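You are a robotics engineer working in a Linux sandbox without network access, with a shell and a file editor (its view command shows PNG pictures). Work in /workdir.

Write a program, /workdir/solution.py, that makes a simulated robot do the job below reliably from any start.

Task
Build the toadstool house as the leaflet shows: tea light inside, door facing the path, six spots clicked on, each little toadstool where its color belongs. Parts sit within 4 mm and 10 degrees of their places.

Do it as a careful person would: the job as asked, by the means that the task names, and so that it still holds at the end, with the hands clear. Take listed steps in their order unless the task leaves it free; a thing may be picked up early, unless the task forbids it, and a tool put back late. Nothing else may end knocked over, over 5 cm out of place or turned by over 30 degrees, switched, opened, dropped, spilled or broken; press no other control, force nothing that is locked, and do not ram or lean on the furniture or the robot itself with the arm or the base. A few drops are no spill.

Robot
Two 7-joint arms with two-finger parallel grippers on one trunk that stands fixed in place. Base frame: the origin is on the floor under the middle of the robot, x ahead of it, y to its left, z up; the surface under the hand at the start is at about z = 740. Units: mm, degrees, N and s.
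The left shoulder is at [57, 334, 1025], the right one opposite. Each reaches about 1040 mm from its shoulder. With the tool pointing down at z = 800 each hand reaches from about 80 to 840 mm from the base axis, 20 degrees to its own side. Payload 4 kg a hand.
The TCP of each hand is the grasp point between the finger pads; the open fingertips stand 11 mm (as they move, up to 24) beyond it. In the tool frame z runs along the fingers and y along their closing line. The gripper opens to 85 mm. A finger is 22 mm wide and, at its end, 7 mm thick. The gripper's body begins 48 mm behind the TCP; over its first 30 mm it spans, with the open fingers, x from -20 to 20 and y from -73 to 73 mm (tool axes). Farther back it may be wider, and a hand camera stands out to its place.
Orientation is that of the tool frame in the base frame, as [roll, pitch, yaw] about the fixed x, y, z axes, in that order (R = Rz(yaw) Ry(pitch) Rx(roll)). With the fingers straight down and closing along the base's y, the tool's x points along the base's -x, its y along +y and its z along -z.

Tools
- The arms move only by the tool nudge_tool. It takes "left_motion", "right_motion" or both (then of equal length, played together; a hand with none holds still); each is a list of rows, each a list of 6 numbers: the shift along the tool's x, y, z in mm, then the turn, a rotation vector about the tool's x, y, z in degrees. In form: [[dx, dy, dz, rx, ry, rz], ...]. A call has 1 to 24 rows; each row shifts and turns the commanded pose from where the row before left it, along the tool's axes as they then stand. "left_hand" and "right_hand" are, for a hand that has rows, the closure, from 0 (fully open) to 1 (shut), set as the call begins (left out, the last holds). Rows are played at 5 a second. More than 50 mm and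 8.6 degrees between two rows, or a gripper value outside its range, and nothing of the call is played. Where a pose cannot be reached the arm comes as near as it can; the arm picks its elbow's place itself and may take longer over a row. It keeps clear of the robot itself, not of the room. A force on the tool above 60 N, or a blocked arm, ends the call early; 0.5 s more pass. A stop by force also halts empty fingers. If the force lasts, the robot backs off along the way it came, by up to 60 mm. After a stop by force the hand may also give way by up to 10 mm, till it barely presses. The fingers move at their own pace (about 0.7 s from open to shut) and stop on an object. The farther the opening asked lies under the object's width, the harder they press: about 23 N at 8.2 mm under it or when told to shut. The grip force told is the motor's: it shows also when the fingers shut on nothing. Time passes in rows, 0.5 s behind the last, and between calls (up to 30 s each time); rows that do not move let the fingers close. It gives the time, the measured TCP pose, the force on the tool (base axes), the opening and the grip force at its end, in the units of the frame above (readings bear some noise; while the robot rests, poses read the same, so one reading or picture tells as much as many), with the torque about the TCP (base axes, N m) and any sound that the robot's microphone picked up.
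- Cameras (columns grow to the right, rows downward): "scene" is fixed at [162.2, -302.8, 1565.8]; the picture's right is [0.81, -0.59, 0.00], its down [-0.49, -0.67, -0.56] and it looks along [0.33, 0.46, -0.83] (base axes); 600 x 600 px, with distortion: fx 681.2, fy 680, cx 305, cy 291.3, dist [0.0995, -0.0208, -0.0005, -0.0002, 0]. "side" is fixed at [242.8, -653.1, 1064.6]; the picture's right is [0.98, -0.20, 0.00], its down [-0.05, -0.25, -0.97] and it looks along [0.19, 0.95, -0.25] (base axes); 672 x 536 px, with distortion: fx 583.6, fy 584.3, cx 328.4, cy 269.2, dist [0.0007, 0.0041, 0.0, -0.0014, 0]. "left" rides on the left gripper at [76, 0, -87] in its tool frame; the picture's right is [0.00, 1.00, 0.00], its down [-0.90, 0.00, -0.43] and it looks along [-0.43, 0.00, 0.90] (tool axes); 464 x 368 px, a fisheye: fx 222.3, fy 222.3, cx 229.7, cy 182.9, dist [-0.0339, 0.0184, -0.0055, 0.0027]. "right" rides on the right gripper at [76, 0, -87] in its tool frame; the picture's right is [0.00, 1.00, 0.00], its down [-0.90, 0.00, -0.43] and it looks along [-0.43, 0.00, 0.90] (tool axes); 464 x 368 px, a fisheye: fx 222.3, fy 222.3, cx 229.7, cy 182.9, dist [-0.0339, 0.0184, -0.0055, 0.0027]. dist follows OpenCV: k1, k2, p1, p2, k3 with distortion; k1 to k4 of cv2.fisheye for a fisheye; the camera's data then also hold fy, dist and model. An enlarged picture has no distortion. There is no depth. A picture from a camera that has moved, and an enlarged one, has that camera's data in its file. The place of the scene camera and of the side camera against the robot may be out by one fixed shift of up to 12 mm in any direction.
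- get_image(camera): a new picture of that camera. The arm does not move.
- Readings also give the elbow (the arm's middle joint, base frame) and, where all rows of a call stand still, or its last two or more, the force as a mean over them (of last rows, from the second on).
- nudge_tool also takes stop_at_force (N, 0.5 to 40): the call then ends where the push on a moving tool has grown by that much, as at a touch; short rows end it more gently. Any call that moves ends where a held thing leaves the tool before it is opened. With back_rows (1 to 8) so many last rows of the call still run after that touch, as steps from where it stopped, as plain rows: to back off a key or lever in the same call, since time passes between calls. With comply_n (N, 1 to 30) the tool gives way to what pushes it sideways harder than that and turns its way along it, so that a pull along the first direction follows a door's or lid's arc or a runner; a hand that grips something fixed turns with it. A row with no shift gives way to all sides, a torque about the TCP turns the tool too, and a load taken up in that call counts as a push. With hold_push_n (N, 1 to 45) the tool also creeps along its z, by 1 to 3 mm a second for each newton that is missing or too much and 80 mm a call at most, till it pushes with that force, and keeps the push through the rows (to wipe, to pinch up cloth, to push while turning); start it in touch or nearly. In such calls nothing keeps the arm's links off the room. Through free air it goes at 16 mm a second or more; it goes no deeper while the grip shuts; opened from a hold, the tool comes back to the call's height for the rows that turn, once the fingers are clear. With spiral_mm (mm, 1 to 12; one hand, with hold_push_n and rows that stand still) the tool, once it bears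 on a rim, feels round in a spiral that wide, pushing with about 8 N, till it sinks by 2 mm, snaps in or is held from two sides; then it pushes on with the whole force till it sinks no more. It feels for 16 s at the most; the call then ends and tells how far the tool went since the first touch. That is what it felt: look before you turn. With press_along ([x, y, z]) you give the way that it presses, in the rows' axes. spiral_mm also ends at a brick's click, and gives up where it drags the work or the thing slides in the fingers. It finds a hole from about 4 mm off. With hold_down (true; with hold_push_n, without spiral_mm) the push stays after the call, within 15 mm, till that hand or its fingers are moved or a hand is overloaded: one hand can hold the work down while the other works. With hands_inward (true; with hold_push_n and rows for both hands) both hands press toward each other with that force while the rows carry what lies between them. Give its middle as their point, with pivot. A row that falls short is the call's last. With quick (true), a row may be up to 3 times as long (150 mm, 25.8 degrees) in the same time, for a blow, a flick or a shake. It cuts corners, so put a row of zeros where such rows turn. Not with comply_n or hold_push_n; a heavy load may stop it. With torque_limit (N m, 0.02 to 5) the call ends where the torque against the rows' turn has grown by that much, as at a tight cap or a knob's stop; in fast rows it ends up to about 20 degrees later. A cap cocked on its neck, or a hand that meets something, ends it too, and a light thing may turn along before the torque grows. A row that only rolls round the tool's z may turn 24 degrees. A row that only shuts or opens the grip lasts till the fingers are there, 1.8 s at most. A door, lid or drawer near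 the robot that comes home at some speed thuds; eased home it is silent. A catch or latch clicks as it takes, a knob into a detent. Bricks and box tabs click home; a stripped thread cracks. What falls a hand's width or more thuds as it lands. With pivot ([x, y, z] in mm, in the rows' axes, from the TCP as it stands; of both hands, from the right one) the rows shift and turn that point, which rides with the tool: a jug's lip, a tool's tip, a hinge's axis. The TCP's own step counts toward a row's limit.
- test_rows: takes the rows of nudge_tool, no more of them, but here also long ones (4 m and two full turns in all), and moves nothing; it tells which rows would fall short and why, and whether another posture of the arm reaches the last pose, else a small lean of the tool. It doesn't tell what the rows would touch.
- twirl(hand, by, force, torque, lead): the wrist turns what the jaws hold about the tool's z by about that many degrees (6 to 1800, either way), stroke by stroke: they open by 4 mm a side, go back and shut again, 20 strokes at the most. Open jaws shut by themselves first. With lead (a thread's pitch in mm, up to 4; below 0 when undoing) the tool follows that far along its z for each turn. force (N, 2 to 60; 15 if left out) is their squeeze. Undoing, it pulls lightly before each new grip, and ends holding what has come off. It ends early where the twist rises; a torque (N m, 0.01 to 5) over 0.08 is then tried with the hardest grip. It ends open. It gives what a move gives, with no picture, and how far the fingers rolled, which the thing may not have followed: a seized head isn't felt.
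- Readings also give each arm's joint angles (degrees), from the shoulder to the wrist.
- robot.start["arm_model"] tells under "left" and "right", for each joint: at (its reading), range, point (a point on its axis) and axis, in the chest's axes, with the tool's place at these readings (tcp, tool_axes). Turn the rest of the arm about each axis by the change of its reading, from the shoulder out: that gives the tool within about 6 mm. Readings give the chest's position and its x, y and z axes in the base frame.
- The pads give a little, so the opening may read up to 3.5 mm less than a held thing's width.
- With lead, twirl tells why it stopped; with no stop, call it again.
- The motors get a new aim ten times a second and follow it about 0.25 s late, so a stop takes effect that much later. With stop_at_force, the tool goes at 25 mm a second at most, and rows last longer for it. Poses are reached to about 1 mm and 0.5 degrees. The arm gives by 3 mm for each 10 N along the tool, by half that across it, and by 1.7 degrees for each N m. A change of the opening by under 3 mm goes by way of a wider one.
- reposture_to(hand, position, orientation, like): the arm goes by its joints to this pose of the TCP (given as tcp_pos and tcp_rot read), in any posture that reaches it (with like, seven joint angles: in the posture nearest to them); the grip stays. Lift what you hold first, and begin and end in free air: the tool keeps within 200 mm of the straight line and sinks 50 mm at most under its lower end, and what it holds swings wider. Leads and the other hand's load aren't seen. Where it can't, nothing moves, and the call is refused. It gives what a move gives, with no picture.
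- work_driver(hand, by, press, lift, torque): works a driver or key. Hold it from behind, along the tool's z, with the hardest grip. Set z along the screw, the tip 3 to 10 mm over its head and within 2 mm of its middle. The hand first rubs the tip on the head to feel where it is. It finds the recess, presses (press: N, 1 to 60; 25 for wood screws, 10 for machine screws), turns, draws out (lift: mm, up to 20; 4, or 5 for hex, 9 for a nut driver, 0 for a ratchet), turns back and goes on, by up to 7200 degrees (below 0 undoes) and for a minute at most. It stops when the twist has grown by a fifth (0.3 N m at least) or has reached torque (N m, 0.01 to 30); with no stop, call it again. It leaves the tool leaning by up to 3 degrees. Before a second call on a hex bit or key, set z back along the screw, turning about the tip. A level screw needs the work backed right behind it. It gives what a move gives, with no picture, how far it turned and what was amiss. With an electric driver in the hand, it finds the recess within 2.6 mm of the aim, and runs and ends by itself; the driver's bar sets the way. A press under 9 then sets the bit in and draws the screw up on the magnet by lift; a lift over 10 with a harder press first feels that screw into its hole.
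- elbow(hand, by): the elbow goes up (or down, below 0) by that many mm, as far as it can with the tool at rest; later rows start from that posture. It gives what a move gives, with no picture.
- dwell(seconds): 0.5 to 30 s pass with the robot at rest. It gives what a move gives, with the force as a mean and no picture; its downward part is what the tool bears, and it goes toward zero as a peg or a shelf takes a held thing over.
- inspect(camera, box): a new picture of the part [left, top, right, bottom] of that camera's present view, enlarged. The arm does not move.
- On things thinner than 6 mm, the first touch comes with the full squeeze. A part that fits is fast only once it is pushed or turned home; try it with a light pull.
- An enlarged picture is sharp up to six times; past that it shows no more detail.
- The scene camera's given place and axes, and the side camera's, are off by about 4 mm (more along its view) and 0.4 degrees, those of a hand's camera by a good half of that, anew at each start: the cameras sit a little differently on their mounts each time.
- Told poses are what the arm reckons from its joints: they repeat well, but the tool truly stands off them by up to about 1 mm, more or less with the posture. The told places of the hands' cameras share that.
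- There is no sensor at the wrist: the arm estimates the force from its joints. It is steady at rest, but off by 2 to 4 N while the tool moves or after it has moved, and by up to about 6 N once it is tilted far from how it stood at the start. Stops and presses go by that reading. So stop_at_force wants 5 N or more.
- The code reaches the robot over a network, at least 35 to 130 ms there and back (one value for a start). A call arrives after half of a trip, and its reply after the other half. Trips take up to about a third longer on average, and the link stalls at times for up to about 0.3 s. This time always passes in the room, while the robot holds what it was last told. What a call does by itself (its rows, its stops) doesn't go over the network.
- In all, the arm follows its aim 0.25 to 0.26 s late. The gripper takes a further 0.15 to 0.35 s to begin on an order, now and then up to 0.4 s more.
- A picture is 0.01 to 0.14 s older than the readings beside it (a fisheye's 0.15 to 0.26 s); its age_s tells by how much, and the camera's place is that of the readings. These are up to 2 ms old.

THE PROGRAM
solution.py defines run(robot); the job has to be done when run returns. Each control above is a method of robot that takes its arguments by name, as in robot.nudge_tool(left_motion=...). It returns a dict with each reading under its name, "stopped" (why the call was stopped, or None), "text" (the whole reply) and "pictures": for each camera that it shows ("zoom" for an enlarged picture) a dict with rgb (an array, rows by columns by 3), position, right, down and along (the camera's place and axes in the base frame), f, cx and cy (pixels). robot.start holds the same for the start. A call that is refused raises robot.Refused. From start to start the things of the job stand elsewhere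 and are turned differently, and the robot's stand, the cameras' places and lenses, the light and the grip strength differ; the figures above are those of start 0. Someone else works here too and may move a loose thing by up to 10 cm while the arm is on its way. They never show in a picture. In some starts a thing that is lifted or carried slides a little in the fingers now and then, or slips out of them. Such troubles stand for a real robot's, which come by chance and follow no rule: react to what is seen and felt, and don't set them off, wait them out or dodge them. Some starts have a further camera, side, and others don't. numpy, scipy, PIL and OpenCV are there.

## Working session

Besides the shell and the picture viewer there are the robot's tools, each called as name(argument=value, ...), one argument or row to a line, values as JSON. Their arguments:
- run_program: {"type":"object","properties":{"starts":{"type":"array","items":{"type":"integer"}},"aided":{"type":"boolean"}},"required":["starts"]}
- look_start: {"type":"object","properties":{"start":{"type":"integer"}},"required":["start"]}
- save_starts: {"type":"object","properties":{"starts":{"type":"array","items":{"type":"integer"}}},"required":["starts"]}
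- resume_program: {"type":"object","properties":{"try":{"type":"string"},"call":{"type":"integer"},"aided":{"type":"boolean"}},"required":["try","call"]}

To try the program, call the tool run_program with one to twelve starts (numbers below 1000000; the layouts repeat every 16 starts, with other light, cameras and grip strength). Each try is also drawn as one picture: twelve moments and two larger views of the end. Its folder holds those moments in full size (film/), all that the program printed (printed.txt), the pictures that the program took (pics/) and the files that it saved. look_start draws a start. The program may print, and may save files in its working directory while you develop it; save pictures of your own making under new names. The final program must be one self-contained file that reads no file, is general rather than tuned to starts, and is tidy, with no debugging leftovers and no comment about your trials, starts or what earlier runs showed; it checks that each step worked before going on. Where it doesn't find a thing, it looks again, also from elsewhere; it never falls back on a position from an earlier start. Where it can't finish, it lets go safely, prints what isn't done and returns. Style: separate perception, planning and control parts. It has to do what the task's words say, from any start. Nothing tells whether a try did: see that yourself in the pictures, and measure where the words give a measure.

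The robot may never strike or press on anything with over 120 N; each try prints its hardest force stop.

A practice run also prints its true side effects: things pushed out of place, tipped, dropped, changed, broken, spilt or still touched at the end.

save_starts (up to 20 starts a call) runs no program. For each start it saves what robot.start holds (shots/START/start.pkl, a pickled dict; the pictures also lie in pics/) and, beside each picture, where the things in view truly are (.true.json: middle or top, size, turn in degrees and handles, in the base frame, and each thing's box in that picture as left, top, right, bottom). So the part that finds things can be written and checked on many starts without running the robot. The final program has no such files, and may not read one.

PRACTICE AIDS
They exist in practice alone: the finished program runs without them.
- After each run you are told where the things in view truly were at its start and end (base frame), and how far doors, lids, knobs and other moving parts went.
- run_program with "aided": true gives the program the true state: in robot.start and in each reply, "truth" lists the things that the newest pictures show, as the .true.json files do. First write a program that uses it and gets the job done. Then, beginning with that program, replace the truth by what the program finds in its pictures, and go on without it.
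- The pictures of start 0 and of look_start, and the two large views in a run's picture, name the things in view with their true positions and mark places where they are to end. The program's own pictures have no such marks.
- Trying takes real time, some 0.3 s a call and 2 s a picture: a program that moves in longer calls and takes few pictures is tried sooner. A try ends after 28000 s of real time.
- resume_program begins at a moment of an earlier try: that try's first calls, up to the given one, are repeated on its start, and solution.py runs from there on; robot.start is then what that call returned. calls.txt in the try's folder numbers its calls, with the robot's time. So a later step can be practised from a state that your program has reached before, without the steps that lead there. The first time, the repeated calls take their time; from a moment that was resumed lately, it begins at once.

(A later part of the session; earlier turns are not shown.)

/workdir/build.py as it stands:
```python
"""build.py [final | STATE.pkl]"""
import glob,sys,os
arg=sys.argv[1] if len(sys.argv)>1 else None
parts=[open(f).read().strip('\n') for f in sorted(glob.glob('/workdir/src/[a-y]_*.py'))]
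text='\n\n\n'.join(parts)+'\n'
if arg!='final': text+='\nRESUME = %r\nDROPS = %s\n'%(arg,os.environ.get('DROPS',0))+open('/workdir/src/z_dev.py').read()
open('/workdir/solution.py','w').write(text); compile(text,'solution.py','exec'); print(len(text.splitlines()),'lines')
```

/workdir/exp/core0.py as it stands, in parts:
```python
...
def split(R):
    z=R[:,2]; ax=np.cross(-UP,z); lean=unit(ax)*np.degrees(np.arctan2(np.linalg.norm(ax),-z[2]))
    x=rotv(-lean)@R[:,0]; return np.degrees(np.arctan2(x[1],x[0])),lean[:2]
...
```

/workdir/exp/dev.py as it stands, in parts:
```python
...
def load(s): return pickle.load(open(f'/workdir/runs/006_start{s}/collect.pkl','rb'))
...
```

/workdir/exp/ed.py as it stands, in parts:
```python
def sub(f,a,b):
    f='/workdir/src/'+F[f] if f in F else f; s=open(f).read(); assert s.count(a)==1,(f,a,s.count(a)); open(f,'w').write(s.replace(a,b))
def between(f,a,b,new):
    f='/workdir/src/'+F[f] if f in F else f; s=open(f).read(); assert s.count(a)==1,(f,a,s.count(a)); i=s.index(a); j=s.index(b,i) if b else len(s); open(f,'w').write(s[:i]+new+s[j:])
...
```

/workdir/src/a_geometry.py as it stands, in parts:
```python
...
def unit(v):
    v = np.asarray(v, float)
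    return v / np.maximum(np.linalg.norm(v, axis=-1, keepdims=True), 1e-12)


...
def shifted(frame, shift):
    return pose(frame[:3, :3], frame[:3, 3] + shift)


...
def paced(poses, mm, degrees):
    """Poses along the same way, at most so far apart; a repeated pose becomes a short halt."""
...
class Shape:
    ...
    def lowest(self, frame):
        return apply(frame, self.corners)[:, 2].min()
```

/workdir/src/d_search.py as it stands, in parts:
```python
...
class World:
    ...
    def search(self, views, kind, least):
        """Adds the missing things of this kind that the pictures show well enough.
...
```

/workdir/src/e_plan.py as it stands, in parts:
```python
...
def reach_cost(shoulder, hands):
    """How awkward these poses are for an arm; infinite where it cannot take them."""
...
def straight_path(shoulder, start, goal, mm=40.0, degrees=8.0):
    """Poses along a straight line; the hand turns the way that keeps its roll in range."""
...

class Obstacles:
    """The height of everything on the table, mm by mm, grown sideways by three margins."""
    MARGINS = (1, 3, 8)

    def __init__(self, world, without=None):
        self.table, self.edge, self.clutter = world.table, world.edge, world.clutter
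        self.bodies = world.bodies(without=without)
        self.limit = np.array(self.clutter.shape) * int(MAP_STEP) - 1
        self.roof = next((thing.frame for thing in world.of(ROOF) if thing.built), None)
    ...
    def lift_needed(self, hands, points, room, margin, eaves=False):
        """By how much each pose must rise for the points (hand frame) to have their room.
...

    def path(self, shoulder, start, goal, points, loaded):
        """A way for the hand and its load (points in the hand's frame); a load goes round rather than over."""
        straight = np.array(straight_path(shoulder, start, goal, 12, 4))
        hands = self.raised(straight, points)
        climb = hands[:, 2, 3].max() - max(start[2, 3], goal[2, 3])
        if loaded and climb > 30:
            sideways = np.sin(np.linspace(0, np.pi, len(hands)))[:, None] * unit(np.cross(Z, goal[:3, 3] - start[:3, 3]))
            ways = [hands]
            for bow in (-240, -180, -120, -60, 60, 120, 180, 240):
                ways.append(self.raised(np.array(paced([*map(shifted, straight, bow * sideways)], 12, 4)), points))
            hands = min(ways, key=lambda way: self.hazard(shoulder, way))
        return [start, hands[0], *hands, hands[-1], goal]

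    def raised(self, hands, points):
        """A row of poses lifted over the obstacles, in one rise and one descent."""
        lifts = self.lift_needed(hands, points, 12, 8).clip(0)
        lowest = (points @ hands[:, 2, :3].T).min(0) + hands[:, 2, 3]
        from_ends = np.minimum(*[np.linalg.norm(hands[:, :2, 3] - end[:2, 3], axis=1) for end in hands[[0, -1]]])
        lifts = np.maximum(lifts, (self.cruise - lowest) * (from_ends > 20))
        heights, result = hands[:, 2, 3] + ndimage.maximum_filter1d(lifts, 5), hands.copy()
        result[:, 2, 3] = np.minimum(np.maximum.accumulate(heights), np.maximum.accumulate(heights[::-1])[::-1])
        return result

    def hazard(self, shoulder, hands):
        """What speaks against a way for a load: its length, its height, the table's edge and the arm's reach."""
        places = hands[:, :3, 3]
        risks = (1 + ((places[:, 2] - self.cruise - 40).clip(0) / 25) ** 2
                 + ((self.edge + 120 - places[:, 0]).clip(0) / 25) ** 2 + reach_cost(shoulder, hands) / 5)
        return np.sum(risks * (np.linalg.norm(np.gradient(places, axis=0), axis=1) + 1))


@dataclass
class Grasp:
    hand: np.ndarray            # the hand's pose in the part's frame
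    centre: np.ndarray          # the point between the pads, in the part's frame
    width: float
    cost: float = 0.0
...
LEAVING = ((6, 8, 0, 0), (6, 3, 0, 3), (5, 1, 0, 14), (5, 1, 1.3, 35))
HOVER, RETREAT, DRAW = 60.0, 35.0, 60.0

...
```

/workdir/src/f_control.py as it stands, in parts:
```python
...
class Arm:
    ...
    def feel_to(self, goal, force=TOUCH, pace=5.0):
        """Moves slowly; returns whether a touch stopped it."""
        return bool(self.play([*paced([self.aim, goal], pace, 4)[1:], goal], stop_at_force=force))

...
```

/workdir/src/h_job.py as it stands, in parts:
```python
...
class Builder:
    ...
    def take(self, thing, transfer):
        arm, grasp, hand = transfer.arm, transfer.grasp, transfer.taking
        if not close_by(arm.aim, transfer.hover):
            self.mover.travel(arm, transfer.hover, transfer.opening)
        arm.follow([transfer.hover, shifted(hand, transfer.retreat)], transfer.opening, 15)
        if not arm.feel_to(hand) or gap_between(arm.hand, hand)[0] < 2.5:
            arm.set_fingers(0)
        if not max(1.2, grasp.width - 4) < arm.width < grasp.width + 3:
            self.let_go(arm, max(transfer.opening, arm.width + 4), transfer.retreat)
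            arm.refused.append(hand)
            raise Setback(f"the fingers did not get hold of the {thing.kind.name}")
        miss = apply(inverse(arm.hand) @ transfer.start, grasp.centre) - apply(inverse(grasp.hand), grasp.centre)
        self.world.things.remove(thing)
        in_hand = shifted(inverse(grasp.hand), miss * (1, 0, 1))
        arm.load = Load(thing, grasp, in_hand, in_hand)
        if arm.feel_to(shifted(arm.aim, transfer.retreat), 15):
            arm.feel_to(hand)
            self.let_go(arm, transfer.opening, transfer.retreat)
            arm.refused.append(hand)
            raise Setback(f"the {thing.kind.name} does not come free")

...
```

```bash
cd /workdir; cat src/c_edges.py; cat exp/ed.py exp/st.py
```

```text
# =============================================================================
# Perception: pictures, and fitting a model to their edges
# =============================================================================

# Colours against the table's: mean and spread of log(red/green), log(blue/green), log(brightness).
TINTS = {"table": ((0, -0.01, -0.15), (0.028, 0.04, 0.4)),
         "wood": ((0.37, -0.36, -0.15), (0.06, 0.085, 0.4)),
         "grass": ((-0.24, -0.57, -0.55), (0.06, 0.11, 0.4)),
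         "white": ((0.13, 0.05, 0.25), (0.04, 0.06, 0.35)),
         "stone": ((0.13, 0.04, 0.0), (0.04, 0.06, 0.3)),
         "slate": ((0.14, 0.03, -0.55), (0.035, 0.05, 0.27)),
         "beige": ((0.17, -0.11, -0.2), (0.05, 0.09, 0.5)),
         "brown": ((0.6, -0.4, -1.2), (0.13, 0.15, 0.45)),
         "blue": ((-0.3, 0.55, -0.85), (0.2, 0.22, 0.4)),
         "pane": ((0.17, -0.55, -0.2), (0.07, 0.25, 0.4)),
         "red": ((1.1, 0, -0.55), (0.3, 0.11, 0.35)),
         "orange": ((0.66, -0.9, -0.35), (0.09, 0.3, 0.3)),
         "yellow": ((0.29, -1.3, -0.25), (0.08, 0.4, 0.3)),
         "purple": ((0.5, 0.78, -0.3), (0.12, 0.17, 0.3))}
COLOURS = sorted(TINTS)
GROUNDS = ("table", "wood", "grass")


def tints_of(rgb):
    red, green, blue = cv2.split(np.log(cv2.GaussianBlur(rgb.astype(np.float32), (0, 0), 1.0) + 4))
    return np.dstack([red - green, blue - green, (red + green + blue) / 3])


def table_tint(tints, guess, widths):
    """The commonest bright tint near a guess, and its brightness."""
    tints = tints.reshape(-1, 3)[::7]
    tints = tints[tints[:, 2] > 4.3] if np.any(tints[:, 2] > 4.3) else tints
    for width in widths:
        weights = np.exp(-0.5 * np.sum((tints[:, :2] - guess[:2]) ** 2, 1) / width ** 2)
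        guess = (weights @ tints + 100 * np.asarray(guess)) / (weights.sum() + 100)
    return guess


@dataclass
class Lens:
    """What is known of a hand's camera: its pose on the hand and how it renders the table."""
    mount: np.ndarray
    table: tuple = (-0.07, -0.19, 5.0)

    def learn_table(self, views):
        tints = np.array([tints_of(view.rgb)[::3, ::3] for view in views])
        self.table = table_tint(tints, self.table, [0.06] * 4 + [0.03] * 6)


class View:
    """One undistorted picture, the pose of the hand that took it and what is in its way."""

    def __init__(self, picture, lens, hand, screens=()):
        self.rgb, self.lens, self.hand, self.screens = picture["rgb"], lens, hand, list(screens)
        self.f, self.centre = picture["f"], np.array([picture["cx"], picture["cy"]])
        self.size = np.array(self.rgb.shape[1::-1])

    @property
    def camera(self):
        return self.hand @ self.lens.mount

    @property
    def eye(self):
        return self.camera[:3, 3]

    def tone(self):
        return cv2.GaussianBlur(np.log(self.rgb.astype(np.float32) + 25), (0, 0), 0.8)

    def evidence(self):
        """For each colour and pixel: from -1 (it is not that colour) to 1 (it is)."""
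        tints = tints_of(self.rgb)
        tints -= table_tint(tints, self.lens.table, [0.025] * 4)
        likelihood = {}
        for colour, (mean, spread) in TINTS.items():
            distance = np.sum(((tints - np.float32(mean)) / np.float32(spread)) ** 2, 2)
            likelihood[colour] = -0.5 * distance - np.float32(np.log(np.prod(spread)))
        odds = [likelihood[colour] - np.max([likelihood[g] for g in GROUNDS if g != colour], 0).clip(1)
                for colour in COLOURS]
        return np.tanh(np.array(odds) / 2).astype(np.float16)

    def shows(self, colours):
        return np.max([self.evidence[COLOURS.index(colour)] for colour in colours], 0) > 0

    def project(self, points):
        camera = self.camera
        local = (points - camera[:3, 3]) @ camera[:3, :3]
        return self.centre + self.f * local[..., :2] / np.maximum(local[..., 2:], 1.0)

    def inside(self, pixels, margin=0):
        return np.all((pixels >= margin) & (pixels <= self.size - 1 - margin), axis=-1)

    def scale(self, point):
        """Pixels per mm at that point."""
        return self.f / max((point - self.eye) @ self.camera[:3, 2], 1.0)

    def outline_mask(self, bodies, grow=0.0):
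        """The pixels that these bodies (shape, frame) cover, grown by some mm."""
        mask = np.zeros(self.rgb.shape[:2], np.uint8)
        for shape, frame in bodies:
            for solid in shape.solids:
                corners = apply(frame, solid.rings.reshape(-1, 3))
                hull = cv2.convexHull(np.round(self.project(corners)).astype(np.int32))
                cv2.fillConvexPoly(mask, hull, 1)
                if grow:
                    cv2.polylines(mask, [hull], True, 1, int(np.clip(2 * grow * self.scale(corners[0]), 1, 40)))
        return mask > 0


def hidden(eye, points, bodies, slack=0.6):
    """Which points are screened from the eye by one of the bodies (shape, frame)."""
    rays = points - eye
    lengths = np.linalg.norm(rays, axis=1)
    result = np.zeros(len(points), bool)
    for shape, frame in bodies:
        to_middle = apply(frame, shape.middle) - eye
        near = np.flatnonzero(~result & (np.linalg.norm(np.cross(rays, to_middle), axis=1) < shape.radius * lengths))
        if not len(near):
            continue
        corners = shape.triangles - apply(inverse(frame), eye)
        facing = np.sum(shape.area_vectors * corners[:, 0], 1) < 0
        corners, normals = corners[facing], shape.area_vectors[facing]
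        direction = (rays[near] @ frame[:3, :3]).astype(np.float32)
        sides = np.cross(corners, np.roll(corners, -1, 1)).astype(np.float32)
        ray, face = np.nonzero((direction @ sides[:, 0].T < 0) & (direction @ sides[:, 1].T < 0)
                               & (direction @ sides[:, 2].T < 0))
        share = np.sum(normals[face] * corners[face, 0], 1) / np.sum(normals[face] * direction[ray], 1)
        result[near[ray[(1 - share) * lengths[near[ray]] > slack]]] = True
    return result


def edge_samples(view, shape, frame, others=(), most=350):
    """Points on the model's visible edges (model frame) and their normals in the picture."""
    eye = apply(inverse(frame), view.eye)
    facing = np.einsum("nkj,nj->nk", shape.edge_normals, eye - shape.edges[:, 0]) > 0
    edges = shape.edges[(facing[:, 0] != facing[:, 1]) | (shape.sharp & facing[:, 0])]
    ends = view.project(apply(frame, edges))
    lengths = np.linalg.norm(ends[:, 1] - ends[:, 0], axis=1).clip(1e-6, 3000)
    run = np.cumsum(lengths)
    marks = np.arange(1.0, run[-1], 3.0)
    which = np.searchsorted(run, marks)
    share = 1 - (run[which] - marks) / lengths[which]
    points = edges[which, 0] + share[:, None] * (edges[which, 1] - edges[which, 0])
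    kept = np.flatnonzero(view.inside(view.project(apply(frame, points)), 4))
    kept = kept[::len(kept) // (2 * most) + 1]
    kept = kept[~hidden(view.eye, apply(frame, points[kept]), [*view.screens, (shape, frame), *others])]
    along = unit(ends[which[kept], 1] - ends[which[kept], 0])
    return points[kept], np.c_[-along[:, 1], along[:, 0]]


def edge_profiles(view, pixels, normals, reach):
    """The picture's contrast along each normal, from -reach to reach pixels."""
    if not len(pixels):
        return np.zeros((0, 2 * reach + 1))
    steps = np.arange(-reach - 1, reach + 2)
    grid = (pixels[:, None] + steps[None, :, None] * normals[:, None]).astype(np.float32)
    along = np.c_[-normals[:, 1], normals[:, 0]].astype(np.float32)[:, None]
    tone = sum(cv2.remap(view.tone, grid + k * along, None, cv2.INTER_LINEAR, borderMode=cv2.BORDER_REPLICATE)
               for k in (-1.5, 0, 1.5)) / 3
    return np.linalg.norm(tone[:, 2:] - tone[:, :-2], axis=2)


def nearest_peaks(profiles, width):
    """For each profile the offset and the strength (0 to 1) of the likeliest edge."""
    reach = profiles.shape[1] // 2
    a, b, c = profiles[:, :-2], profiles[:, 1:-1], profiles[:, 2:]
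    offsets = np.arange(1 - reach, reach) + np.clip(0.5 * (a - c) / np.minimum(a - 2 * b + c, -1e-6), -1, 1)
    strength = np.where((b >= a) & (b > c) & (b > 0.035), b / (b + 0.1), 0)
    best = np.arange(len(b)), (strength * np.exp(-0.5 * (offsets / width) ** 2)).argmax(1)
    return offsets[best], strength[best]


@dataclass
class Fit:
    frame: np.ndarray
    support: float              # share of the model's edges that the pictures bear out
    samples: int


GUESSES = np.vstack([np.zeros(6), np.random.default_rng(0).normal(size=(2500, 6))])


def fit_edges(views, shape, frame, spread, axes=None, others=()):
    """Moves a model till its edges lie on those of the pictures.

    spread holds the doubt (mm, degrees) along and about the axes, by default the room's
    axes through the model's origin.
    """
    axes = pose(at=frame[:3, 3]) if axes is None else axes
    spread, motion = np.array(spread, float), np.zeros(6)

    def moved(by):
        return axes @ small_motion(by) @ inverse(axes) @ frame

    def measure(samples, reach):
        profiles, slopes = [], []
        nudged = [moved(motion + 0.01 * step) for step in np.eye(6)]
        for view, (points, normals) in zip(views, samples):
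            pixels = view.project(apply(moved(motion), points))
            profiles.append(edge_profiles(view, pixels, normals, reach))
            slopes.append(np.stack([np.sum((view.project(apply(f, points)) - pixels) * normals, 1) / 0.01
                                    for f in nudged], 1))
        return np.vstack(profiles), np.vstack(slopes)

    def sample():
        return [edge_samples(view, shape, moved(motion), others) for view in views]

    samples = sample()
    if sum(len(points) for points, _ in samples) < 12:
        return Fit(frame, 0.0, 0)
    profiles, slopes = measure(samples, 45)
    thinned = slice(None, None, len(profiles) // 400 + 1)
    strength = ndimage.gaussian_filter1d(profiles[thinned] / (profiles[thinned] + 0.15), 1.2, axis=1)
    for narrowing in (1.0, 0.3):
        guesses = motion + GUESSES * spread * narrowing
        columns = np.clip(np.round(guesses @ slopes[thinned].T).astype(int) + 45, 0, 90)
        merit = strength[np.arange(len(strength)), columns].mean(1) - 0.003 * np.sum((guesses / spread) ** 2, 1)
        motion = guesses[merit.argmax()]
    for widths in ((3.0, 2.0), (1.6, 1.3, 1.1, 1.1)):
        samples = sample()
        for width in widths:
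            profiles, slopes = measure(samples, 9)
            offsets, strength = nearest_peaks(profiles, width)
            weights = strength / (1 + (offsets / width) ** 2) ** 2 / 6
            motion = motion + np.linalg.solve(slopes.T @ (slopes * weights[:, None]) + np.diag(spread ** -2.0),
                                              slopes.T @ (weights * offsets) - motion / spread ** 2)
    borne = np.minimum(strength / 0.5, 1) * (np.abs(offsets) < 1.6)
    return Fit(moved(motion), borne.sum() / max(len(borne), 1), len(borne))


def calibrate(lens, views, shape, frame):
    """Corrects the camera's pose on the hand so that views of one thing from all sides agree.

    Returns the thing's pose and by how many mm the views still disagree.
    """
    told, first = lens.mount, frame
    marks = np.array([(x, y, shape.middle[2]) for x in (-80, 0, 80) for y in (-80, 0, 80)])
    prior = np.array([2, 2, 4, 0.2, 0.2, 0.2, 9, 9, 1.5, 0.03, 0.03, 5])

    def poses(by):
        return told @ small_motion(by[:6]), first @ small_motion(by[6:])

    def errors(by):
        mount, place = poses(by)
        misses = [apply(inverse(view.hand @ mount) @ place, marks) - seen for view, seen in zip(views, sightings)]
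        return np.r_[np.ravel(misses) / 0.7, by / prior]

    def fitted(view, along):
        axes = pose(view.camera[:3, :3], frame[:3, 3])
        return fit_edges([view], shape, shifted(frame, along * axes[:3, 2]), (doubt, doubt, doubt, 0.25, 0.25, 0.7), axes)

    solution = np.zeros(12)
    for doubt, depths in ((2.5, (-8, -4, 0, 4, 8)), (1.5, (-3, 0, 3)), (0.8, (0,))):
        fits = [max((fitted(view, depth) for depth in depths), key=lambda fit: fit.support) for view in views]
        sightings = [apply(inverse(view.camera) @ fit.frame, marks) for view, fit in zip(views, fits)]
        solution = optimize.least_squares(errors, solution, loss="soft_l1").x
        lens.mount, frame = poses(solution)
    return frame, 0.7 * np.sqrt(np.mean(errors(solution)[:-12] ** 2))
def sub(f,a,b):
    f='/workdir/src/'+F[f] if f in F else f; s=open(f).read(); assert s.count(a)==1,(f,a,s.count(a)); open(f,'w').write(s.replace(a,b))
def between(f,a,b,new):
    f='/workdir/src/'+F[f] if f in F else f; s=open(f).read(); assert s.count(a)==1,(f,a,s.count(a)); i=s.index(a); j=s.index(b,i) if b else len(s); open(f,'w').write(s[:i]+new+s[j:])
import os
F={n[0]:n for n in os.listdir('/workdir/src') if n.endswith('.py')}
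import os
exec(open('/workdir/exp/fits.py').read().split("if __name__")[0])
class FakeArm:
    def __init__(s,side,m,t):
        s.side=side; s.shoulder=np.array([57.,334. if side=='left' else -334.,1025.]); s.hand=s.aim=pose(DOWN,(330,1.6*s.shoulder[1],1050)); s.lens=Lens(m,t); s.parked=True; s.refused=[]; s.load=None; s.width=85
def state(run,n):
    s=pickle.load(open(glob.glob(f'/workdir/runs/{run}'+('' if os.path.isdir('/workdir/runs/'+run) else '*')+f'/state{n}.pkl')[0],'rb')); W=World(740); W.clutter=s['clutter']
    W.things=[Thing(KINDS[n],*r) for n,*r in s['things']]
    return W,[FakeArm(side,a[0],a[1]) for side,a in zip(('left','right'),s['arms'])]
def sweep(run,n): return [unpack(v) for v in pickle.load(open(glob.glob(f'/workdir/runs/{run}*/sweep{n}.pkl')[0],'rb'))]
def hmap(W,path='/tmp/h.png'):
    o=Obstacles(W); im=cv2.applyColorMap(np.clip((o.layers[1]-739)*3,0,255).astype(np.uint8)[::-1,::-1].copy(),cv2.COLORMAP_TURBO); cv2.imwrite(path,im); return im[...,::-1]
def near_views(V,p,n=4): return sorted([v for v in V if v.inside(v.project(p))],key=lambda v:np.abs(v.project(p)-v.size/2).max())[:n]
def d(p): return p and (p.arm.side,round(p.cost),p.grasp.width,round(p.grasp.cost),float(p.opening),int(angle_between(p.taking[:3,2],-Z)),int(angle_between(p.leaving[:3,2],-Z)),p.retreat.round())
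def why(A,o,t,n=8):
    R=[]; ev=o.near_eaves(t.middle)
    for g in grasps_of(t.kind):
        H=equivalents(t.kind,t.frame)@g.hand; c=np.min([pose_costs(a,H,.15) for a in A],0); ok=(angle_between(H[:,:3,2],-Z)<68)&(np.abs(H[:,2,1])<.6)
        P,room=hand_points(g.width,g.width+5)
        for k in np.flatnonzero(ok):
            pl=apply(H[k],P); cells=o.cells(pl); tops=o.layers[1][cells]
            if ev: tops=np.where(pl[:,2]<o.roof[2,3]+3.5,o.layers_under_roof[1][cells],tops)
            need=tops+room-pl[:,2]; j=need.argmax()
            R.append((round(float(need[j]),1),g.width,round(g.cost),round(float(c[k])) if np.isfinite(c[k]) else None,int(angle_between(H[k,:3,2],-Z)),round(float(H[k,2,1]),2),P[j].round(),round(float(tops[j]))))
    for w in sorted({r[1] for r in R}):
        for r in sorted([r for r in R if r[1]==w],key=lambda r:r[0])[:n]: print(r)
def world_of_examine(D):
    W=World(740); W.clutter=D['clutter'].astype(float); W.things=[Thing(KINDS[n],*r) for n,*r in D['things']]; return W
def first_world(run):
    W,A=state(run,min(int(f.split('state')[-1][:-4]) for f in glob.glob(f'/workdir/runs/{run}*/state*.pkl'))); V=sweep(run,42)
    for v in V:
        a=min(A,key=lambda a:np.linalg.norm(a.lens.mount[:3,3]-v.lens.mount[:3,3])+1000*((v.hand[1,3]>100)!=(a.side=='left'))); v.lens=a.lens
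    return W,A,V
```

```bash
cd /workdir; for f in runs/01[1-7]*/log.txt; do python3 - "$f" <<'E'
import sys,re
L=open(sys.argv[1]).read().splitlines(); name=sys.argv[1].split('/')[1]
for i,l in enumerate(L):
    m=re.search(r'SETBACK the (.*) (slipped out|was dropped)',l)
    if not m: continue
    kind=m.group(1); j=i-1
    while j>0 and not re.search(r'c\d+\s+[lr] \d+ ',L[j]): j-=1
    p=[float(x) for x in re.search(r'\} \[([^\]]*)\]',L[j]).group(1).split()]
    nxt=next((x for x in L[i:] if ' parts ' in x),'')
    prev=[x for x in L[:i] if ' parts ' in x][-1]
    def lst(s): return [(k,float(q),int(r),int(x),int(y)) for k,q,r,x,y in re.findall(r"\('([^']*)', ([\d.]+), (\d), (-?\d+), (-?\d+)\)",s) if kind.startswith(k.strip())]
    new=[t for t in lst(nxt) if all(abs(t[3]-o[3])+abs(t[4]-o[4])>8 for o in lst(prev))]
    print(name, 'REAL' if 'slip' in m.group(2) else 'inj ', kind, 'tcp z %.0f'%(p[2]-740), [(t[2], round(((t[3]-p[0])**2+(t[4]-p[1])**2)**.5)) for t in new])
E
done | sort -k2,2 -k3,3
```

```text
013_start13 REAL chimney tcp z 112 [(1, 106)]
017_start39 REAL chimney tcp z 178 [(2, 68)]
013_start2 REAL door tcp z 92 [(4, 34)]
017_start20 REAL fence tcp z 87 [(1, 107)]
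014_start16 REAL orange toadstool tcp z 182 []
014_start26 REAL orange toadstool tcp z 70 [(1, 185)]
013_start8 REAL roof tcp z 99 []
013_start9 REAL roof tcp z 99 []
014_start21 REAL roof tcp z 136 [(0, 65)]
017_start30 REAL roof tcp z 136 [(0, 99)]
013_start1 REAL spot tcp z 154 [(0, 107)]
013_start13 REAL spot tcp z 115 [(0, 103)]
014_start16 REAL tea light tcp z 74 [(1, 91)]
017_start30 REAL tea light tcp z 67 [(1, 284)]
017_start22 REAL yellow toadstool tcp z 100 [(3, 101)]
014_start16 inj  fence tcp z 132 [(1, 70)]
014_start21 inj  fence tcp z 142 [(0, 52)]
014_start26 inj  fence tcp z 107 [(0, 34)]
014_start31 inj  fence tcp z 106 [(1, 31)]
017_start20 inj  fence tcp z 94 [(0, 56)]
017_start22 inj  fence tcp z 93 [(1, 15)]
017_start28 inj  fence tcp z 39 [(1, 39)]
017_start28 inj  fence tcp z 94 [(1, 76)]
017_start30 inj  fence tcp z 94 [(0, 40)]
017_start39 inj  fence tcp z 107 []
014_start26 inj  orange toadstool tcp z 93 [(1, 154)]
014_start31 inj  orange toadstool tcp z 98 [(1, 116)]
017_start20 inj  orange toadstool tcp z 110 [(1, 44)]
017_start28 inj  orange toadstool tcp z 94 [(3, 25)]
014_start16 inj  purple toadstool tcp z 90 [(1, 98)]
014_start22 inj  purple toadstool tcp z 91 []
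017_start22 inj  purple toadstool tcp z 90 [(1, 117)]
014_start16 inj  spot tcp z 158 [(0, 43)]
014_start16 inj  spot tcp z 174 [(0, 14)]
014_start26 inj  spot tcp z 116 [(0, 58)]
014_start31 inj  spot tcp z 159 [(2, 120)]
014_start31 inj  spot tcp z 161 [(2, 16)]
014_start16 inj  tea light tcp z 74 [(1, 41)]
014_start21 inj  tea light tcp z 101 [(0, 48)]
017_start23 inj  tea light tcp z 102 []
017_start30 inj  tea light tcp z 102 [(0, 141)]
014_start16 inj  wall tcp z 106 [(0, 27)]
017_start28 inj  wall tcp z 131 [(0, 56)]
014_start16 inj  window tcp z 101 []
014_start21 inj  window tcp z 117 [(2, 90)]
014_start26 inj  window tcp z 97 [(1, 78)]
014_start31 inj  window tcp z 120 [(0, 45)]
017_start20 inj  window tcp z 128 [(3, 63)]
017_start30 inj  window tcp z 133 [(0, 31)]
014_start16 inj  yellow toadstool tcp z 95 [(1, 63)]
014_start21 inj  yellow toadstool tcp z 83 [(1, 158)]
017_start22 inj  yellow toadstool tcp z 115 [(1, 64)]
```

```bash
cd /workdir; for f in runs/01[1-7]*/log.txt; do grep -H "SETBACK" $f | grep -v "slipped\|on purpose" | sed 's/runs.//; s/.log.txt//' | cut -c1-130; done | awk '{ $2=""; print}' | head -60
```

```text
011_start1:  c296 SETBACK the chimney is not where it was
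011_start1:1091  SETBACK no way was found to take the chimney
011_start1:1328  SETBACK no way was found to take the chimney
011_start1:1574  SETBACK no way was found to take the chimney
011_start2:  c305 SETBACK the spot has slid too far in the fingers
011_start2:1348  SETBACK no way was found to take the yellow toadstool
011_start2:1456  SETBACK no way was found to take the yellow toadstool
011_start2:1565  SETBACK no way was found to take the yellow toadstool
011_start3:  c292 SETBACK the spot has slid too far in the fingers
011_start3:  c346 SETBACK the spot has slid too far in the fingers
011_start3:1125  SETBACK the spot has slid too far in the fingers
011_start3:1295  SETBACK the spot has slid too far in the fingers
012_start10:1334  SETBACK the orange toadstool is not where it was
012_start11:  c93 SETBACK no wall is in sight
012_start11:  c131 SETBACK no wall is in sight
012_start11:  c169 SETBACK no wall is in sight
012_start6:  c130 SETBACK no window is in sight
012_start7:  c189 SETBACK the spot is not where it was
012_start8:1131  SETBACK no way was found to put in the spot
012_start8:1214  SETBACK no way was found to put in the spot
012_start8:1298  SETBACK no way was found to put in the spot
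012_start9:  c76 SETBACK the tea light is not where it was
012_start9:1274  SETBACK the purple toadstool does not sit in its place
012_start9:1603  SETBACK no fence is in sight
012_start9:1691  SETBACK no way was found to put in the fence
013_start13:  c111 SETBACK the tea light is not where it was
013_start13:1811  SETBACK the spot is not where it was
013_start14:  c169 SETBACK no roof is in sight
013_start2:  c83 SETBACK the fingers did not get hold of the tea light
013_start9:1453  SETBACK the fingers did not get hold of the spot
014_start16:2459  SETBACK no orange toadstool is in sight
014_start16:2647  SETBACK no orange toadstool is in sight
014_start16:3413  SETBACK no orange toadstool is in sight
014_start16:3562  SETBACK no orange toadstool is in sight
014_start22:1157  SETBACK the right arm fell short
014_start22:1181  SETBACK the right arm fell short
014_start22:1204  SETBACK the right arm fell short
014_start22:1227  SETBACK the right arm fell short
014_start22:1250  SETBACK the right arm fell short
014_start22:1273  SETBACK the right arm fell short
014_start22:1295  SETBACK the right arm fell short
014_start22:1317  SETBACK the right arm fell short
014_start22:1340  SETBACK the right arm fell short
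014_start22:1362  SETBACK the right arm fell short
014_start22:1385  SETBACK the right arm fell short
014_start22:1409  SETBACK the right arm fell short
014_start22:1431  SETBACK the right arm fell short
014_start22:1454  SETBACK the right arm fell short
014_start22:1477  SETBACK the right arm fell short
014_start22:1498  SETBACK the right arm fell short
014_start22:1520  SETBACK the right arm fell short
014_start22:1544  SETBACK the right arm fell short
014_start22:1565  SETBACK the right arm fell short
014_start22:1589  SETBACK the right arm fell short
014_start22:1609  SETBACK the right arm fell short
014_start22:1630  SETBACK the right arm fell short
014_start22:1653  SETBACK the right arm fell short
014_start22:1675  SETBACK the right arm fell short
014_start22:1695  SETBACK the right arm fell short
014_start22:1718  SETBACK the right arm fell short
```

```bash
cd /workdir; cp -r src src_bak_017; cat > /tmp/e.py <<'E'
exec(open('/workdir/exp/ed.py').read())
between('e','    def path(self, shoulder, start, goal, points, loaded):','@dataclass\nclass Grasp:','''    def path(self, shoulder, start, goal, points, loaded):
        """A way for the hand and its load (points in the hand's frame).

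        An empty hand keeps above the loose parts, wherever they may have been put.  A load keeps
        low and goes round rather than over, lest it fall far.
        """
        straight = np.array(straight_path(shoulder, start, goal, 12, 4))
        if loaded:
            straight[1:-1, 2, 3] = min(start[2, 3], goal[2, 3])
        hands = self.raised(straight, points, self.table if loaded else self.cruise)
        if loaded and hands[:, 2, 3].max() > max(start[2, 3], goal[2, 3]) + 15:
            across = unit(np.cross(Z, goal[:3, 3] - start[:3, 3]))
            bows = [map(shifted, straight, np.outer(np.sin(np.linspace(0, np.pi, len(straight))), depth * across))
                    for depth in (-240, -180, -120, -60, 60, 120, 180, 240)]
            ways = [hands, *[self.raised(np.array(paced([*bow], 12, 4)), points, self.table) for bow in bows]]
            hands = min(ways, key=lambda way: self.hazard(shoulder, way, points))
        return [start, hands[0], *hands, hands[-1], goal]

    def raised(self, hands, points, least):
        """A row of poses lifted over the obstacles and, between its ends, over a height; in one rise and one descent."""
        from_ends = np.minimum(*[np.linalg.norm(hands[:, :2, 3] - end[:2, 3], axis=1) for end in hands[[0, -1]]])
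        lifts = np.maximum(self.lift_needed(hands, points, 12, 8), (least - lowest(hands, points)) * (from_ends > 20))
        heights = np.maximum(hands[:, 2, 3], ndimage.maximum_filter1d(hands[:, 2, 3] + lifts, 5))
        result = hands.copy()
        result[:, 2, 3] = np.minimum(np.maximum.accumulate(heights), np.maximum.accumulate(heights[::-1])[::-1])
        return result

    def hazard(self, shoulder, hands, points):
        """What speaks against a way for a load: its length, its height, the table's edge and the arm's reach."""
        places = hands[:, :3, 3]
        risks = (1 + ((lowest(hands, points) - self.table) / 45) ** 2
                 + ((self.edge + 120 - places[:, 0]).clip(0) / 25) ** 2 + reach_cost(shoulder, hands) / 5)
        return np.sum(risks * (np.linalg.norm(np.gradient(places[:, :2], axis=0), axis=1) + 1))


''')
sub('e','class Obstacles:','''def lowest(hands, points):
    """For each pose the height of the lowest of the points (hand frame)."""
    return (points @ hands[:, 2, :3].T).min(0) + hands[:, 2, 3]


class Obstacles:''')
sub('e','HOVER, RETREAT, DRAW = 60.0, 35.0, 60.0','HOVER, RETREAT, LIFT, DRAW = 60.0, 35.0, 15.0, 60.0')
sub('e','''    @property
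    def leaving(self):''','''    @property
    def lift(self):
        """The shift that frees the part."""
        return self.retreat if self.goal is None else LIFT * unit(self.retreat)

    @property
    def leaving(self):''')
sub('h','if arm.feel_to(shifted(arm.aim, transfer.retreat), 15):','if arm.feel_to(shifted(arm.aim, transfer.lift), 15):')
E
python3 /tmp/e.py; python3 build.py; cat exp/fits.py | head -40; grep -h "J \[" runs/017_*/log.txt | python3 -c "
import sys,re,numpy as np
J={'l':[],'r':[]}
for l in sys.stdin:
    m=re.search(r' ([lr]) \d+ .* J \[([^\]]*)\]',l)
    if m: J[m.group(1)].append([int(x) for x in m.group(2).split()])
for s in J:
    print(s,len(J[s])); print(np.percentile(J[s],[0,1,5,25,50,75,95,99,100],axis=0).round())
"; python3 -c "
import pickle; s=pickle.load(open('shots/0/start.pkl','rb'))
for k in ('left','right'):
    m=s['arm_model'][k]; print(k,[j['range'] for j in m['joints']] if 'joints' in m else m)
"
```

```text
2394 lines
"""fits.py RUN n n n ... : overlays of logged fits -> /tmp/o.png"""
exec(open('/workdir/exp/dev.py').read())
KINDS={k.name:k for k in (BASE,RACK,*PARTS)}
def body(b): return (KINDS[b[0]].shape if isinstance(b[0],str) else hand_shape(b[0]),b[1])
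def unpack(v,lens=None):
    return View(dict(rgb=cv2.imdecode(v['png'],1),f=v['f'],cx=v['centre'][0],cy=v['centre'][1]),lens or Lens(v['mount'],v['table']),v['hand'],[body(b) for b in v['screens']])
def fits(run):
    out={}
    with open(glob.glob(f'/workdir/runs/{run}*/fits.pkl')[0],'rb') as f:
        while True:
            try: d=pickle.load(f)
            except EOFError: break
            d['views']=[unpack(v) for v in d['views']]; d['others']=[body(b) for b in d['others']]; d['shape']=KINDS[d['kind']].shape if d['kind'] else None; out[d['n']]=d
    return out
def draw(d,raw=False):
    v=d['views'][0]; sc=2; im=cv2.resize(v.rgb,None,fx=sc,fy=sc,interpolation=cv2.INTER_CUBIC)
    if not raw:
        P=edge_samples(v,d['shape'],d['fit'],d['others'],1500)[0][::2]
        for p in v.project(apply(d['fit'],P)): cv2.circle(im,tuple(np.round(((p+.5)*sc-.5)*8).astype(int)),8,(0,255,255),-1,cv2.LINE_AA,3)
    cv2.putText(im,'%d %s %.2f'%(d['n'],d['ctx'],d['support']),(10,40),0,1.2,(255,255,0),2); return im
if __name__=='__main__' and len(sys.argv)>2 and sys.argv[0].endswith('fits.py'):
    F=fits(sys.argv[1]); ims=[draw(F[int(a.rstrip('r'))],a.endswith('r')) for a in sys.argv[2:]]
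    mont(ims,'/tmp/o.png',min(len(ims),3) if len(ims)!=4 else 2,520 if len(ims)>4 or len(ims)==3 else 700)
l 2079
[[ -99.  -46. -118.   22.  -70. -118. -176.]
 [ -87.    5.  -92.   31.  -44.  -75. -152.]
 [ -45.   10.  -74.   46.  -30.   31. -122.]
 [ -11.   38.  -51.   74.   -6.   48.  -38.]
 [   6.   48.  -31.   85.   26.   58.  -13.]
 [  26.   55.   15.  102.   45.   71.   19.]
 [  56.   72.   53.  124.   76.   84.   72.]
 [  74.   84.   73.  131.  150.   95.  122.]
 [ 119.   96.  121.  142.  172.  107.  156.]]
r 781
[[ -99.  -32. -116.   22.  -58.    0. -153.]
 [ -68.    4.  -77.   24.  -46.    2. -129.]
 [ -43.    5.  -50.   42.  -24.   26. -109.]
 [   2.   28.  -25.   60.   -1.   56.  -44.]
 [  19.   43.  -10.   81.    5.   66.  -16.]
 [  31.   52.    1.  101.   18.   74.   23.]
 [  58.   67.   24.  117.   42.   84.   88.]
 [  71.   81.   38.  124.   80.   92.  122.]
 [  98.   85.   80.  128.   94.  105.  136.]]
left {'at': [-33.51, 34.29, -69.47, 92.77, 32.91, 76.26, 139.17], 'range': [[-175.0, 175.0], [-126.0, 126.0], [-175.0, 175.0], [2.0, 145.0], [-175.0, 175.0], [-117.0, 117.0], [-175.0, 175.0]], 'point': [[60.0, 330.0, -128.4], [57.0, 334.5, 0.0], [152.3, 405.2, 173.8], [248.3, 466.1, 351.0], [398.6, 329.1, 304.9], [476.4, 261.7, 279.7], [476.3, 261.6, 112.3]], 'axis': [[0.0, 0.0, -1.0], [-0.5521, 0.8338, 0.0], [0.4698, 0.3111, 0.8262], [0.4514, 0.7196, -0.5276], [0.735, -0.6351, -0.2373], [0.6539, 0.7566, 0.0002], [0.0003, 0.0, -1.0]], 'slides': [False, False, False, False, False, False, False], 'tcp': [476.4, 261.6, -29.8], 'tool_axes': [[-1.0, 0.0, -0.0003], [0.0, 1.0, 0.0], [0.0003, 0.0, -1.0]]}
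right {'at': [-9.04, 30.75, -45.67, 78.88, 21.86, 79.29, 143.62], 'range': [[-175.0, 175.0], [-126.0, 126.0], [-175.0, 175.0], [2.0, 145.0], [-175.0, 175.0], [-117.0, 117.0], [-175.0, 175.0]], 'point': [[60.0, -330.0, -128.4], [59.2, -335.3, 0.0], [164.4, -358.5, 180.8], [267.4, -370.4, 363.9], [428.9, -243.5, 327.7], [512.4, -181.4, 308.2], [512.5, -181.1, 140.7]], 'axis': [[0.0, 0.0, 1.0], [0.1572, 0.9876, 0.0], [-0.5049, 0.0804, -0.8594], [-0.4972, 0.7868, 0.3657], [-0.7897, -0.585, 0.1848], [-0.5953, 0.8035, -0.0002], [-0.0009, -0.0004, 1.0]], 'slides': [False, False, False, False, False, False, False], 'tcp': [512.6, -181.1, -1.3], 'tool_axes': [[-1.0, -0.0027, -0.0009], [-0.0027, 1.0, 0.0004], [0.0009, 0.0004, -1.0]]}
```

```bash
cd /workdir; grep -n "SETBACK\|REPOST\|STEP\|take\|test" runs/017_start28/log.txt | cut -c1-170 | sed -n 1,200p | grep -n "fell\|REPOST\|test" | head -20; awk '/J \[/{ match($0,/J \[[^]]*\]/); s=substr($0,RSTART+3,RLENGTH-4); split(s,a," "); if (a[5]>100||a[5]<-100) print NR}' runs/017_start28/log.txt | tr '\n' ' '; for s in 20 22 23 30 39; do echo; echo $s; awk '/J \[/{ match($0,/J \[[^]]*\]/); s=substr($0,RSTART+3,RLENGTH-4); split(s,a," "); if (a[5]>100||a[5]<-100) print NR}' runs/017_start$s/log.txt | tr '\n' ' '; done
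```

```text
26:330:1496 c350    test left hand would fall short: row 5, 6, 7 (row 5: joint 7 at its end (1 is at the shoulder); short by 3.0 mm and 2.0 degrees; another posture of the a
37:442:1749 c451    test left hand would fall short: row 6, 7, 8 (row 6: joint 7 at its end (1 is at the shoulder); short by 113.0 mm and 35.0 degrees; another posture of th
40:482:1906 c509 SETBACK the left arm fell short
41:486:1909 c512 SETBACK the left arm fell short
43:490:1946 c513    test left hand would fall short: row 1, 2, 3, 4, 5 (row 1: joint 6, 7 at its end (1 is at the shoulder); short by 54.0 mm and 30.0 degrees; another postu
44:491:1947 c514    test left hand would fall short: row 1, 2, 3 (row 1: joint 6, 7 at its end (1 is at the shoulder); short by 54.0 mm and 30.0 degrees; another posture of 
46:511:2006 c531    test left hand would fall short: row 8, 9 (row 8: joint 6, 7 at its end (1 is at the shoulder); short by 74.0 mm and 26.0 degrees; another posture of the
47:512:2008 c533    test left hand would fall short: row 9, 10 (row 9: joint 7 at its end (1 is at the shoulder); short by 73.0 mm and 30.0 degrees; another posture of the a
48:513:2010 c535    test left hand would fall short: row 9, 10 (row 9: joint 7 at its end (1 is at the shoulder); short by 83.0 mm and 31.0 degrees; another posture of the a
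49:514:2012 c537    test left hand would fall short: row 8, 9 (row 8: joint 6, 7 at its end (1 is at the shoulder); short by 61.0 mm and 20.0 degrees; another posture of the
50:515:2015 c539    test left hand would fall short: row 9 (row 9: joint 7 at its end (1 is at the shoulder); short by 88.0 mm and 39.0 degrees; another posture of the arm r
51:516:2018 c541    test left hand would fall short: row 3, 4, 5, 8, 9 (row 3: the arm would meet the robot's body; short by 11.0 mm and 1.0 degrees; another posture of the 
52:517:2019 c542    test left hand would fall short: row 3, 4 (row 3: the arm would meet the robot's body; short by 11.0 mm and 1.0 degrees; another posture of the arm reach
305 306 307 308 309 312 313 314 315 316 319 322 323 326 327 331 334 335 336 337 338 341 344 345 348 349 352 443 447 448 449 450 451 452 455 467 468 469 470 471 472 473 474 475 476 477 478 479 480 481 483 484 485 492 518 519 521 522 525 526 527 528 
20

22
726 
23

30

39
```

```bash
cd /workdir; (sed -n '296,307p;350,356p;443,448p;476,495p' runs/017_start28/log.txt) | sed 's/chain.*//; s/F \[[^]]*\]//' | cut -c1-190
```

```text
1347 c319    fit60 anchor roof sup 0.81 n 138 [0.66 0.03 0.14] [ 0.   -0.01  0.27]
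1357 c320    fit61 load spot sup 0.38 n 197 [4.04 0.12 3.47] [-10.49  24.64   0.04]
1357 c320 SETDOWN False
1373 c321    l 18 {} [567.2 335.9 783.2] J [ -8  66 -32  60  33  89 -22] w 18.5  
1386 c322    fit62 load spot sup 0.17 n 240 [-1.01 -0.08 -4.27] [-14.37 -16.31   0.09]
1400 c323    l 14 {} [615.3 372.7 782.2] J [ -7  54 -29  87  60  60 -17] w 18.5  
1408 c324    fit63 load spot sup 0.21 n 231 [-7.55 -0.07  1.36] [  2.92 -28.55  -0.68]
1421 c325    l 9 {} [636.1 372.9 782.3] J [ -5  47 -17 102  73  33 -57] w 18.5  
1428 c326    fit64 load spot sup 0.29 n 187 [-8.52 -0.15  0.06] [ 24.2  -26.5   -0.37]
1440 c327    l 6 {} [634.9 381.5 783.1] J [-50  61 -50 116 150  19 -96] w 18.5  
1444 c328    l 7 {'stop_at_force': 6} [635.3 381.6 765.8] J [-50  64 -50 115 152  21 -95] w 18.5  
1446 c329    l 4 {'left_hand': 0.7} [635.3 381.7 765.9] J [-51  65 -50 115 152  21 -95] w 25.2  
1539 c370    fit76 seated spot sup 0.98 n 239 [-0.27  0.04  0.85] [-0.28  0.23  0.01]
1539 c370 STEP 11 spot
1546 c371    l 22 {} [ 330.3  534.3 1049.6] J [  30   12   81  102  168  -76 -127] w 24.9  
1551 c373    r 18 {'right_hand': 0.59} [ 613.3 -225.1  827.6] J [ 26  49  20  76  -6  59 -99] w 35.3  
1554 c374    fit77 locate spot True q 0.98 rest 0 [ 612.81 -224.34  745.84] [ 0.11 -0.01 -0.08] 1.9
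1556 c375 take spot right cost 49 (w19 g11 tilt 10/10 open 16/5) to [557.45 187.08 845.1 ]
1558 c376    r 3 {'right_hand': 0.59} [ 613.1 -225.1  802.8] J [  26   51   20   77   -7   57 -100] w 35.3  
1755 c454    l 20 {'left_hand': 0.45} [457.2 -20.5 838.6] J [  76   49   60   99  124  -55 -133] w 46.8  
1755 c454       err [-1.08 -0.08 -1.26] 0.42
1758 c455    fit101 locate orange toadstool True q 0.90 rest 0 [459.35 -19.58 763.36] [0.61 1.28 0.28] 0.3
1760 c456 take orange toadstool left cost 10 (w31 g0 tilt 10/10 open 16/6) to [559.53 242.3  752.5 ]
1761 c457    l 3 {'left_hand': 0.45} [458.3 -18.7 814.5] J [  75   51   58  100  121  -52 -130] w 46.8  
1763 c458    l 8 {'stop_at_force': 8.0} [458.6 -19.4 779.5] J [  74   54   55  101  117  -49 -127] w 46.8  
1892 c501    l 24 {'left_hand': 0.01} [357.8  68.7 892.1] J [ 72  27  43 111 157 -51 -31] w 84.8  
1892 c502    l 2 {'left_hand': 0.01} [358.1  68.9 891.9] J [ 72  27  43 110 157 -52 -31] w 84.8  
1897 c504    l 16 {'left_hand': 0.01} [405.7  36.7 891.9] J [  79   41   63  100  140  -65 -102] w 84.8  
1901 c506    l 17 {'left_hand': 0.01} [441.7  86.2 892.1] J [  77   53   82  100  126  -77 -172] w 84.8  
1905 c508    l 16 {'left_hand': 0.01} [428.3  98.3 892. ] J [  73   84  120  104  104 -117 -175] w 84.8  left hand out of reach, approached as far as the arm can: row 6 (row 6: joint 6, 7 at
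1906 c509    l 9 {'left_hand': 0.01} [428.1  99.5 892. ] J [  73   84  120  104  104 -117 -175] w 84.8  left hand out of reach, approached as far as the arm can: row 1 (row 1: joint 6, 7 at 
1906 c509 SETBACK the left arm fell short
1907 c510    l 6 {} [427.4 101.2 926.6] J [  73   79  121  102  108 -118 -176] w 84.8  left hand out of reach, approached as far as the arm can: row 2 (row 2: joint 6, 7 at its end (1 is at 
1908 c511    l 13 {'left_hand': 0.01} [427.  102.3 926.6] J [  73   79  121  102  108 -117 -175] w 84.8  left hand out of reach, approached as far as the arm can: row 3 (row 3: joint 6, 7 at
1909 c512    l 9 {'left_hand': 0.01} [425.8 103.  925.5] J [  73   80  121  102  108 -117 -176] w 84.8  left hand out of reach, approached as far as the arm can: row 1 (row 1: joint 6, 7 at 
1909 c512 SETBACK the left arm fell short
1920 c512    fit102 examine orange toadstool [399.21  79.7 ] 34.189080308462565 q 0.84 rest 3 [399.47  77.49 762.84] lean 180 11s
1925 c512 parts [('rack', 0.87, 0, 575, -90), ('fence', 0.85, 0, 585, -134), ('fence', 0.84, 0, 585, -46), ('orange', 0.84, 3, 399, 77)]
1925 c512 STEP 15 orange toadstool
1946 c513    test left hand would fall short: row 1, 2, 3, 4, 5 (row 1: joint 6, 7 at its end (1 is at the shoulder); short by 54.0 mm and 30.0 degrees; another posture of the arm reaches th
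1947 c514    test left hand would fall short: row 1, 2, 3 (row 1: joint 6, 7 at its end (1 is at the shoulder); short by 54.0 mm and 30.0 degrees; another posture of the arm reaches the last
1956 c515    l 17 {} [ 330.8  535.2 1050.1] J [  30   32  104  102  149  -87 -101] w 84.8  
1964 c517    r 22 {'right_hand': 0.45} [388.6  87.4 824. ] J [  65   69  -29   70   70  101 -150] w 46.8  
1964 c517       err [ 1.49 -0.35 -0.72] 0.26
1966 c518    fit103 locate orange toadstool True q 0.84 rest 3 [399.47  77.49 762.84] [0. 0. 0.] 0.0
```

```bash
cd /workdir; sed -n '288,296p' runs/017_start28/log.txt | sed 's/chain.*//; s/F \[[^]]*\]//' | cut -c1-190; OMP_NUM_THREADS=1 python3 exp/fits.py 017_start28 61r 61 62r
```

```text
1323 c311    l 12 {'left_hand': 0.59} [376.5 269.1 826.8] J [-20  31 -42 126  35  36 -32] w 34.7  
1325 c312    fit59 locate spot True q 0.98 rest 0 [376.39 269.61 746.16] [-0.48  0.23  0.02] 0.7
1326 c313 take spot left cost 9 (w19 g0 tilt 0/0 open 16/6) to [593.7  134.52 845.1 ]
1328 c314    l 3 {'left_hand': 0.59} [376.2 270.  801.3] J [-17  34 -38 127  41  32 -38] w 34.7  
1331 c315    l 9 {'stop_at_force': 8.0} [376.7 269.8 765.7] J [-11  38 -30 129  47  25 -44] w 34.7  
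1333 c316    l 4 {'left_hand': 1.0} [376.8 269.8 765.7] J [-11  38 -30 129  47  25 -44] w 18.8  
1337 c317    l 8 {'stop_at_force': 15} [376.3 269.4 801. ] J [-17  34 -37 128  40  31 -38] w 18.8  
1345 c318    l 19 {} [594.6 134.5 898.7] J [  1  48 -40  71  30  71 -30] w 18.5  
1347 c319    fit60 anchor roof sup 0.81 n 138 [0.66 0.03 0.14] [ 0.   -0.01  0.27]
```

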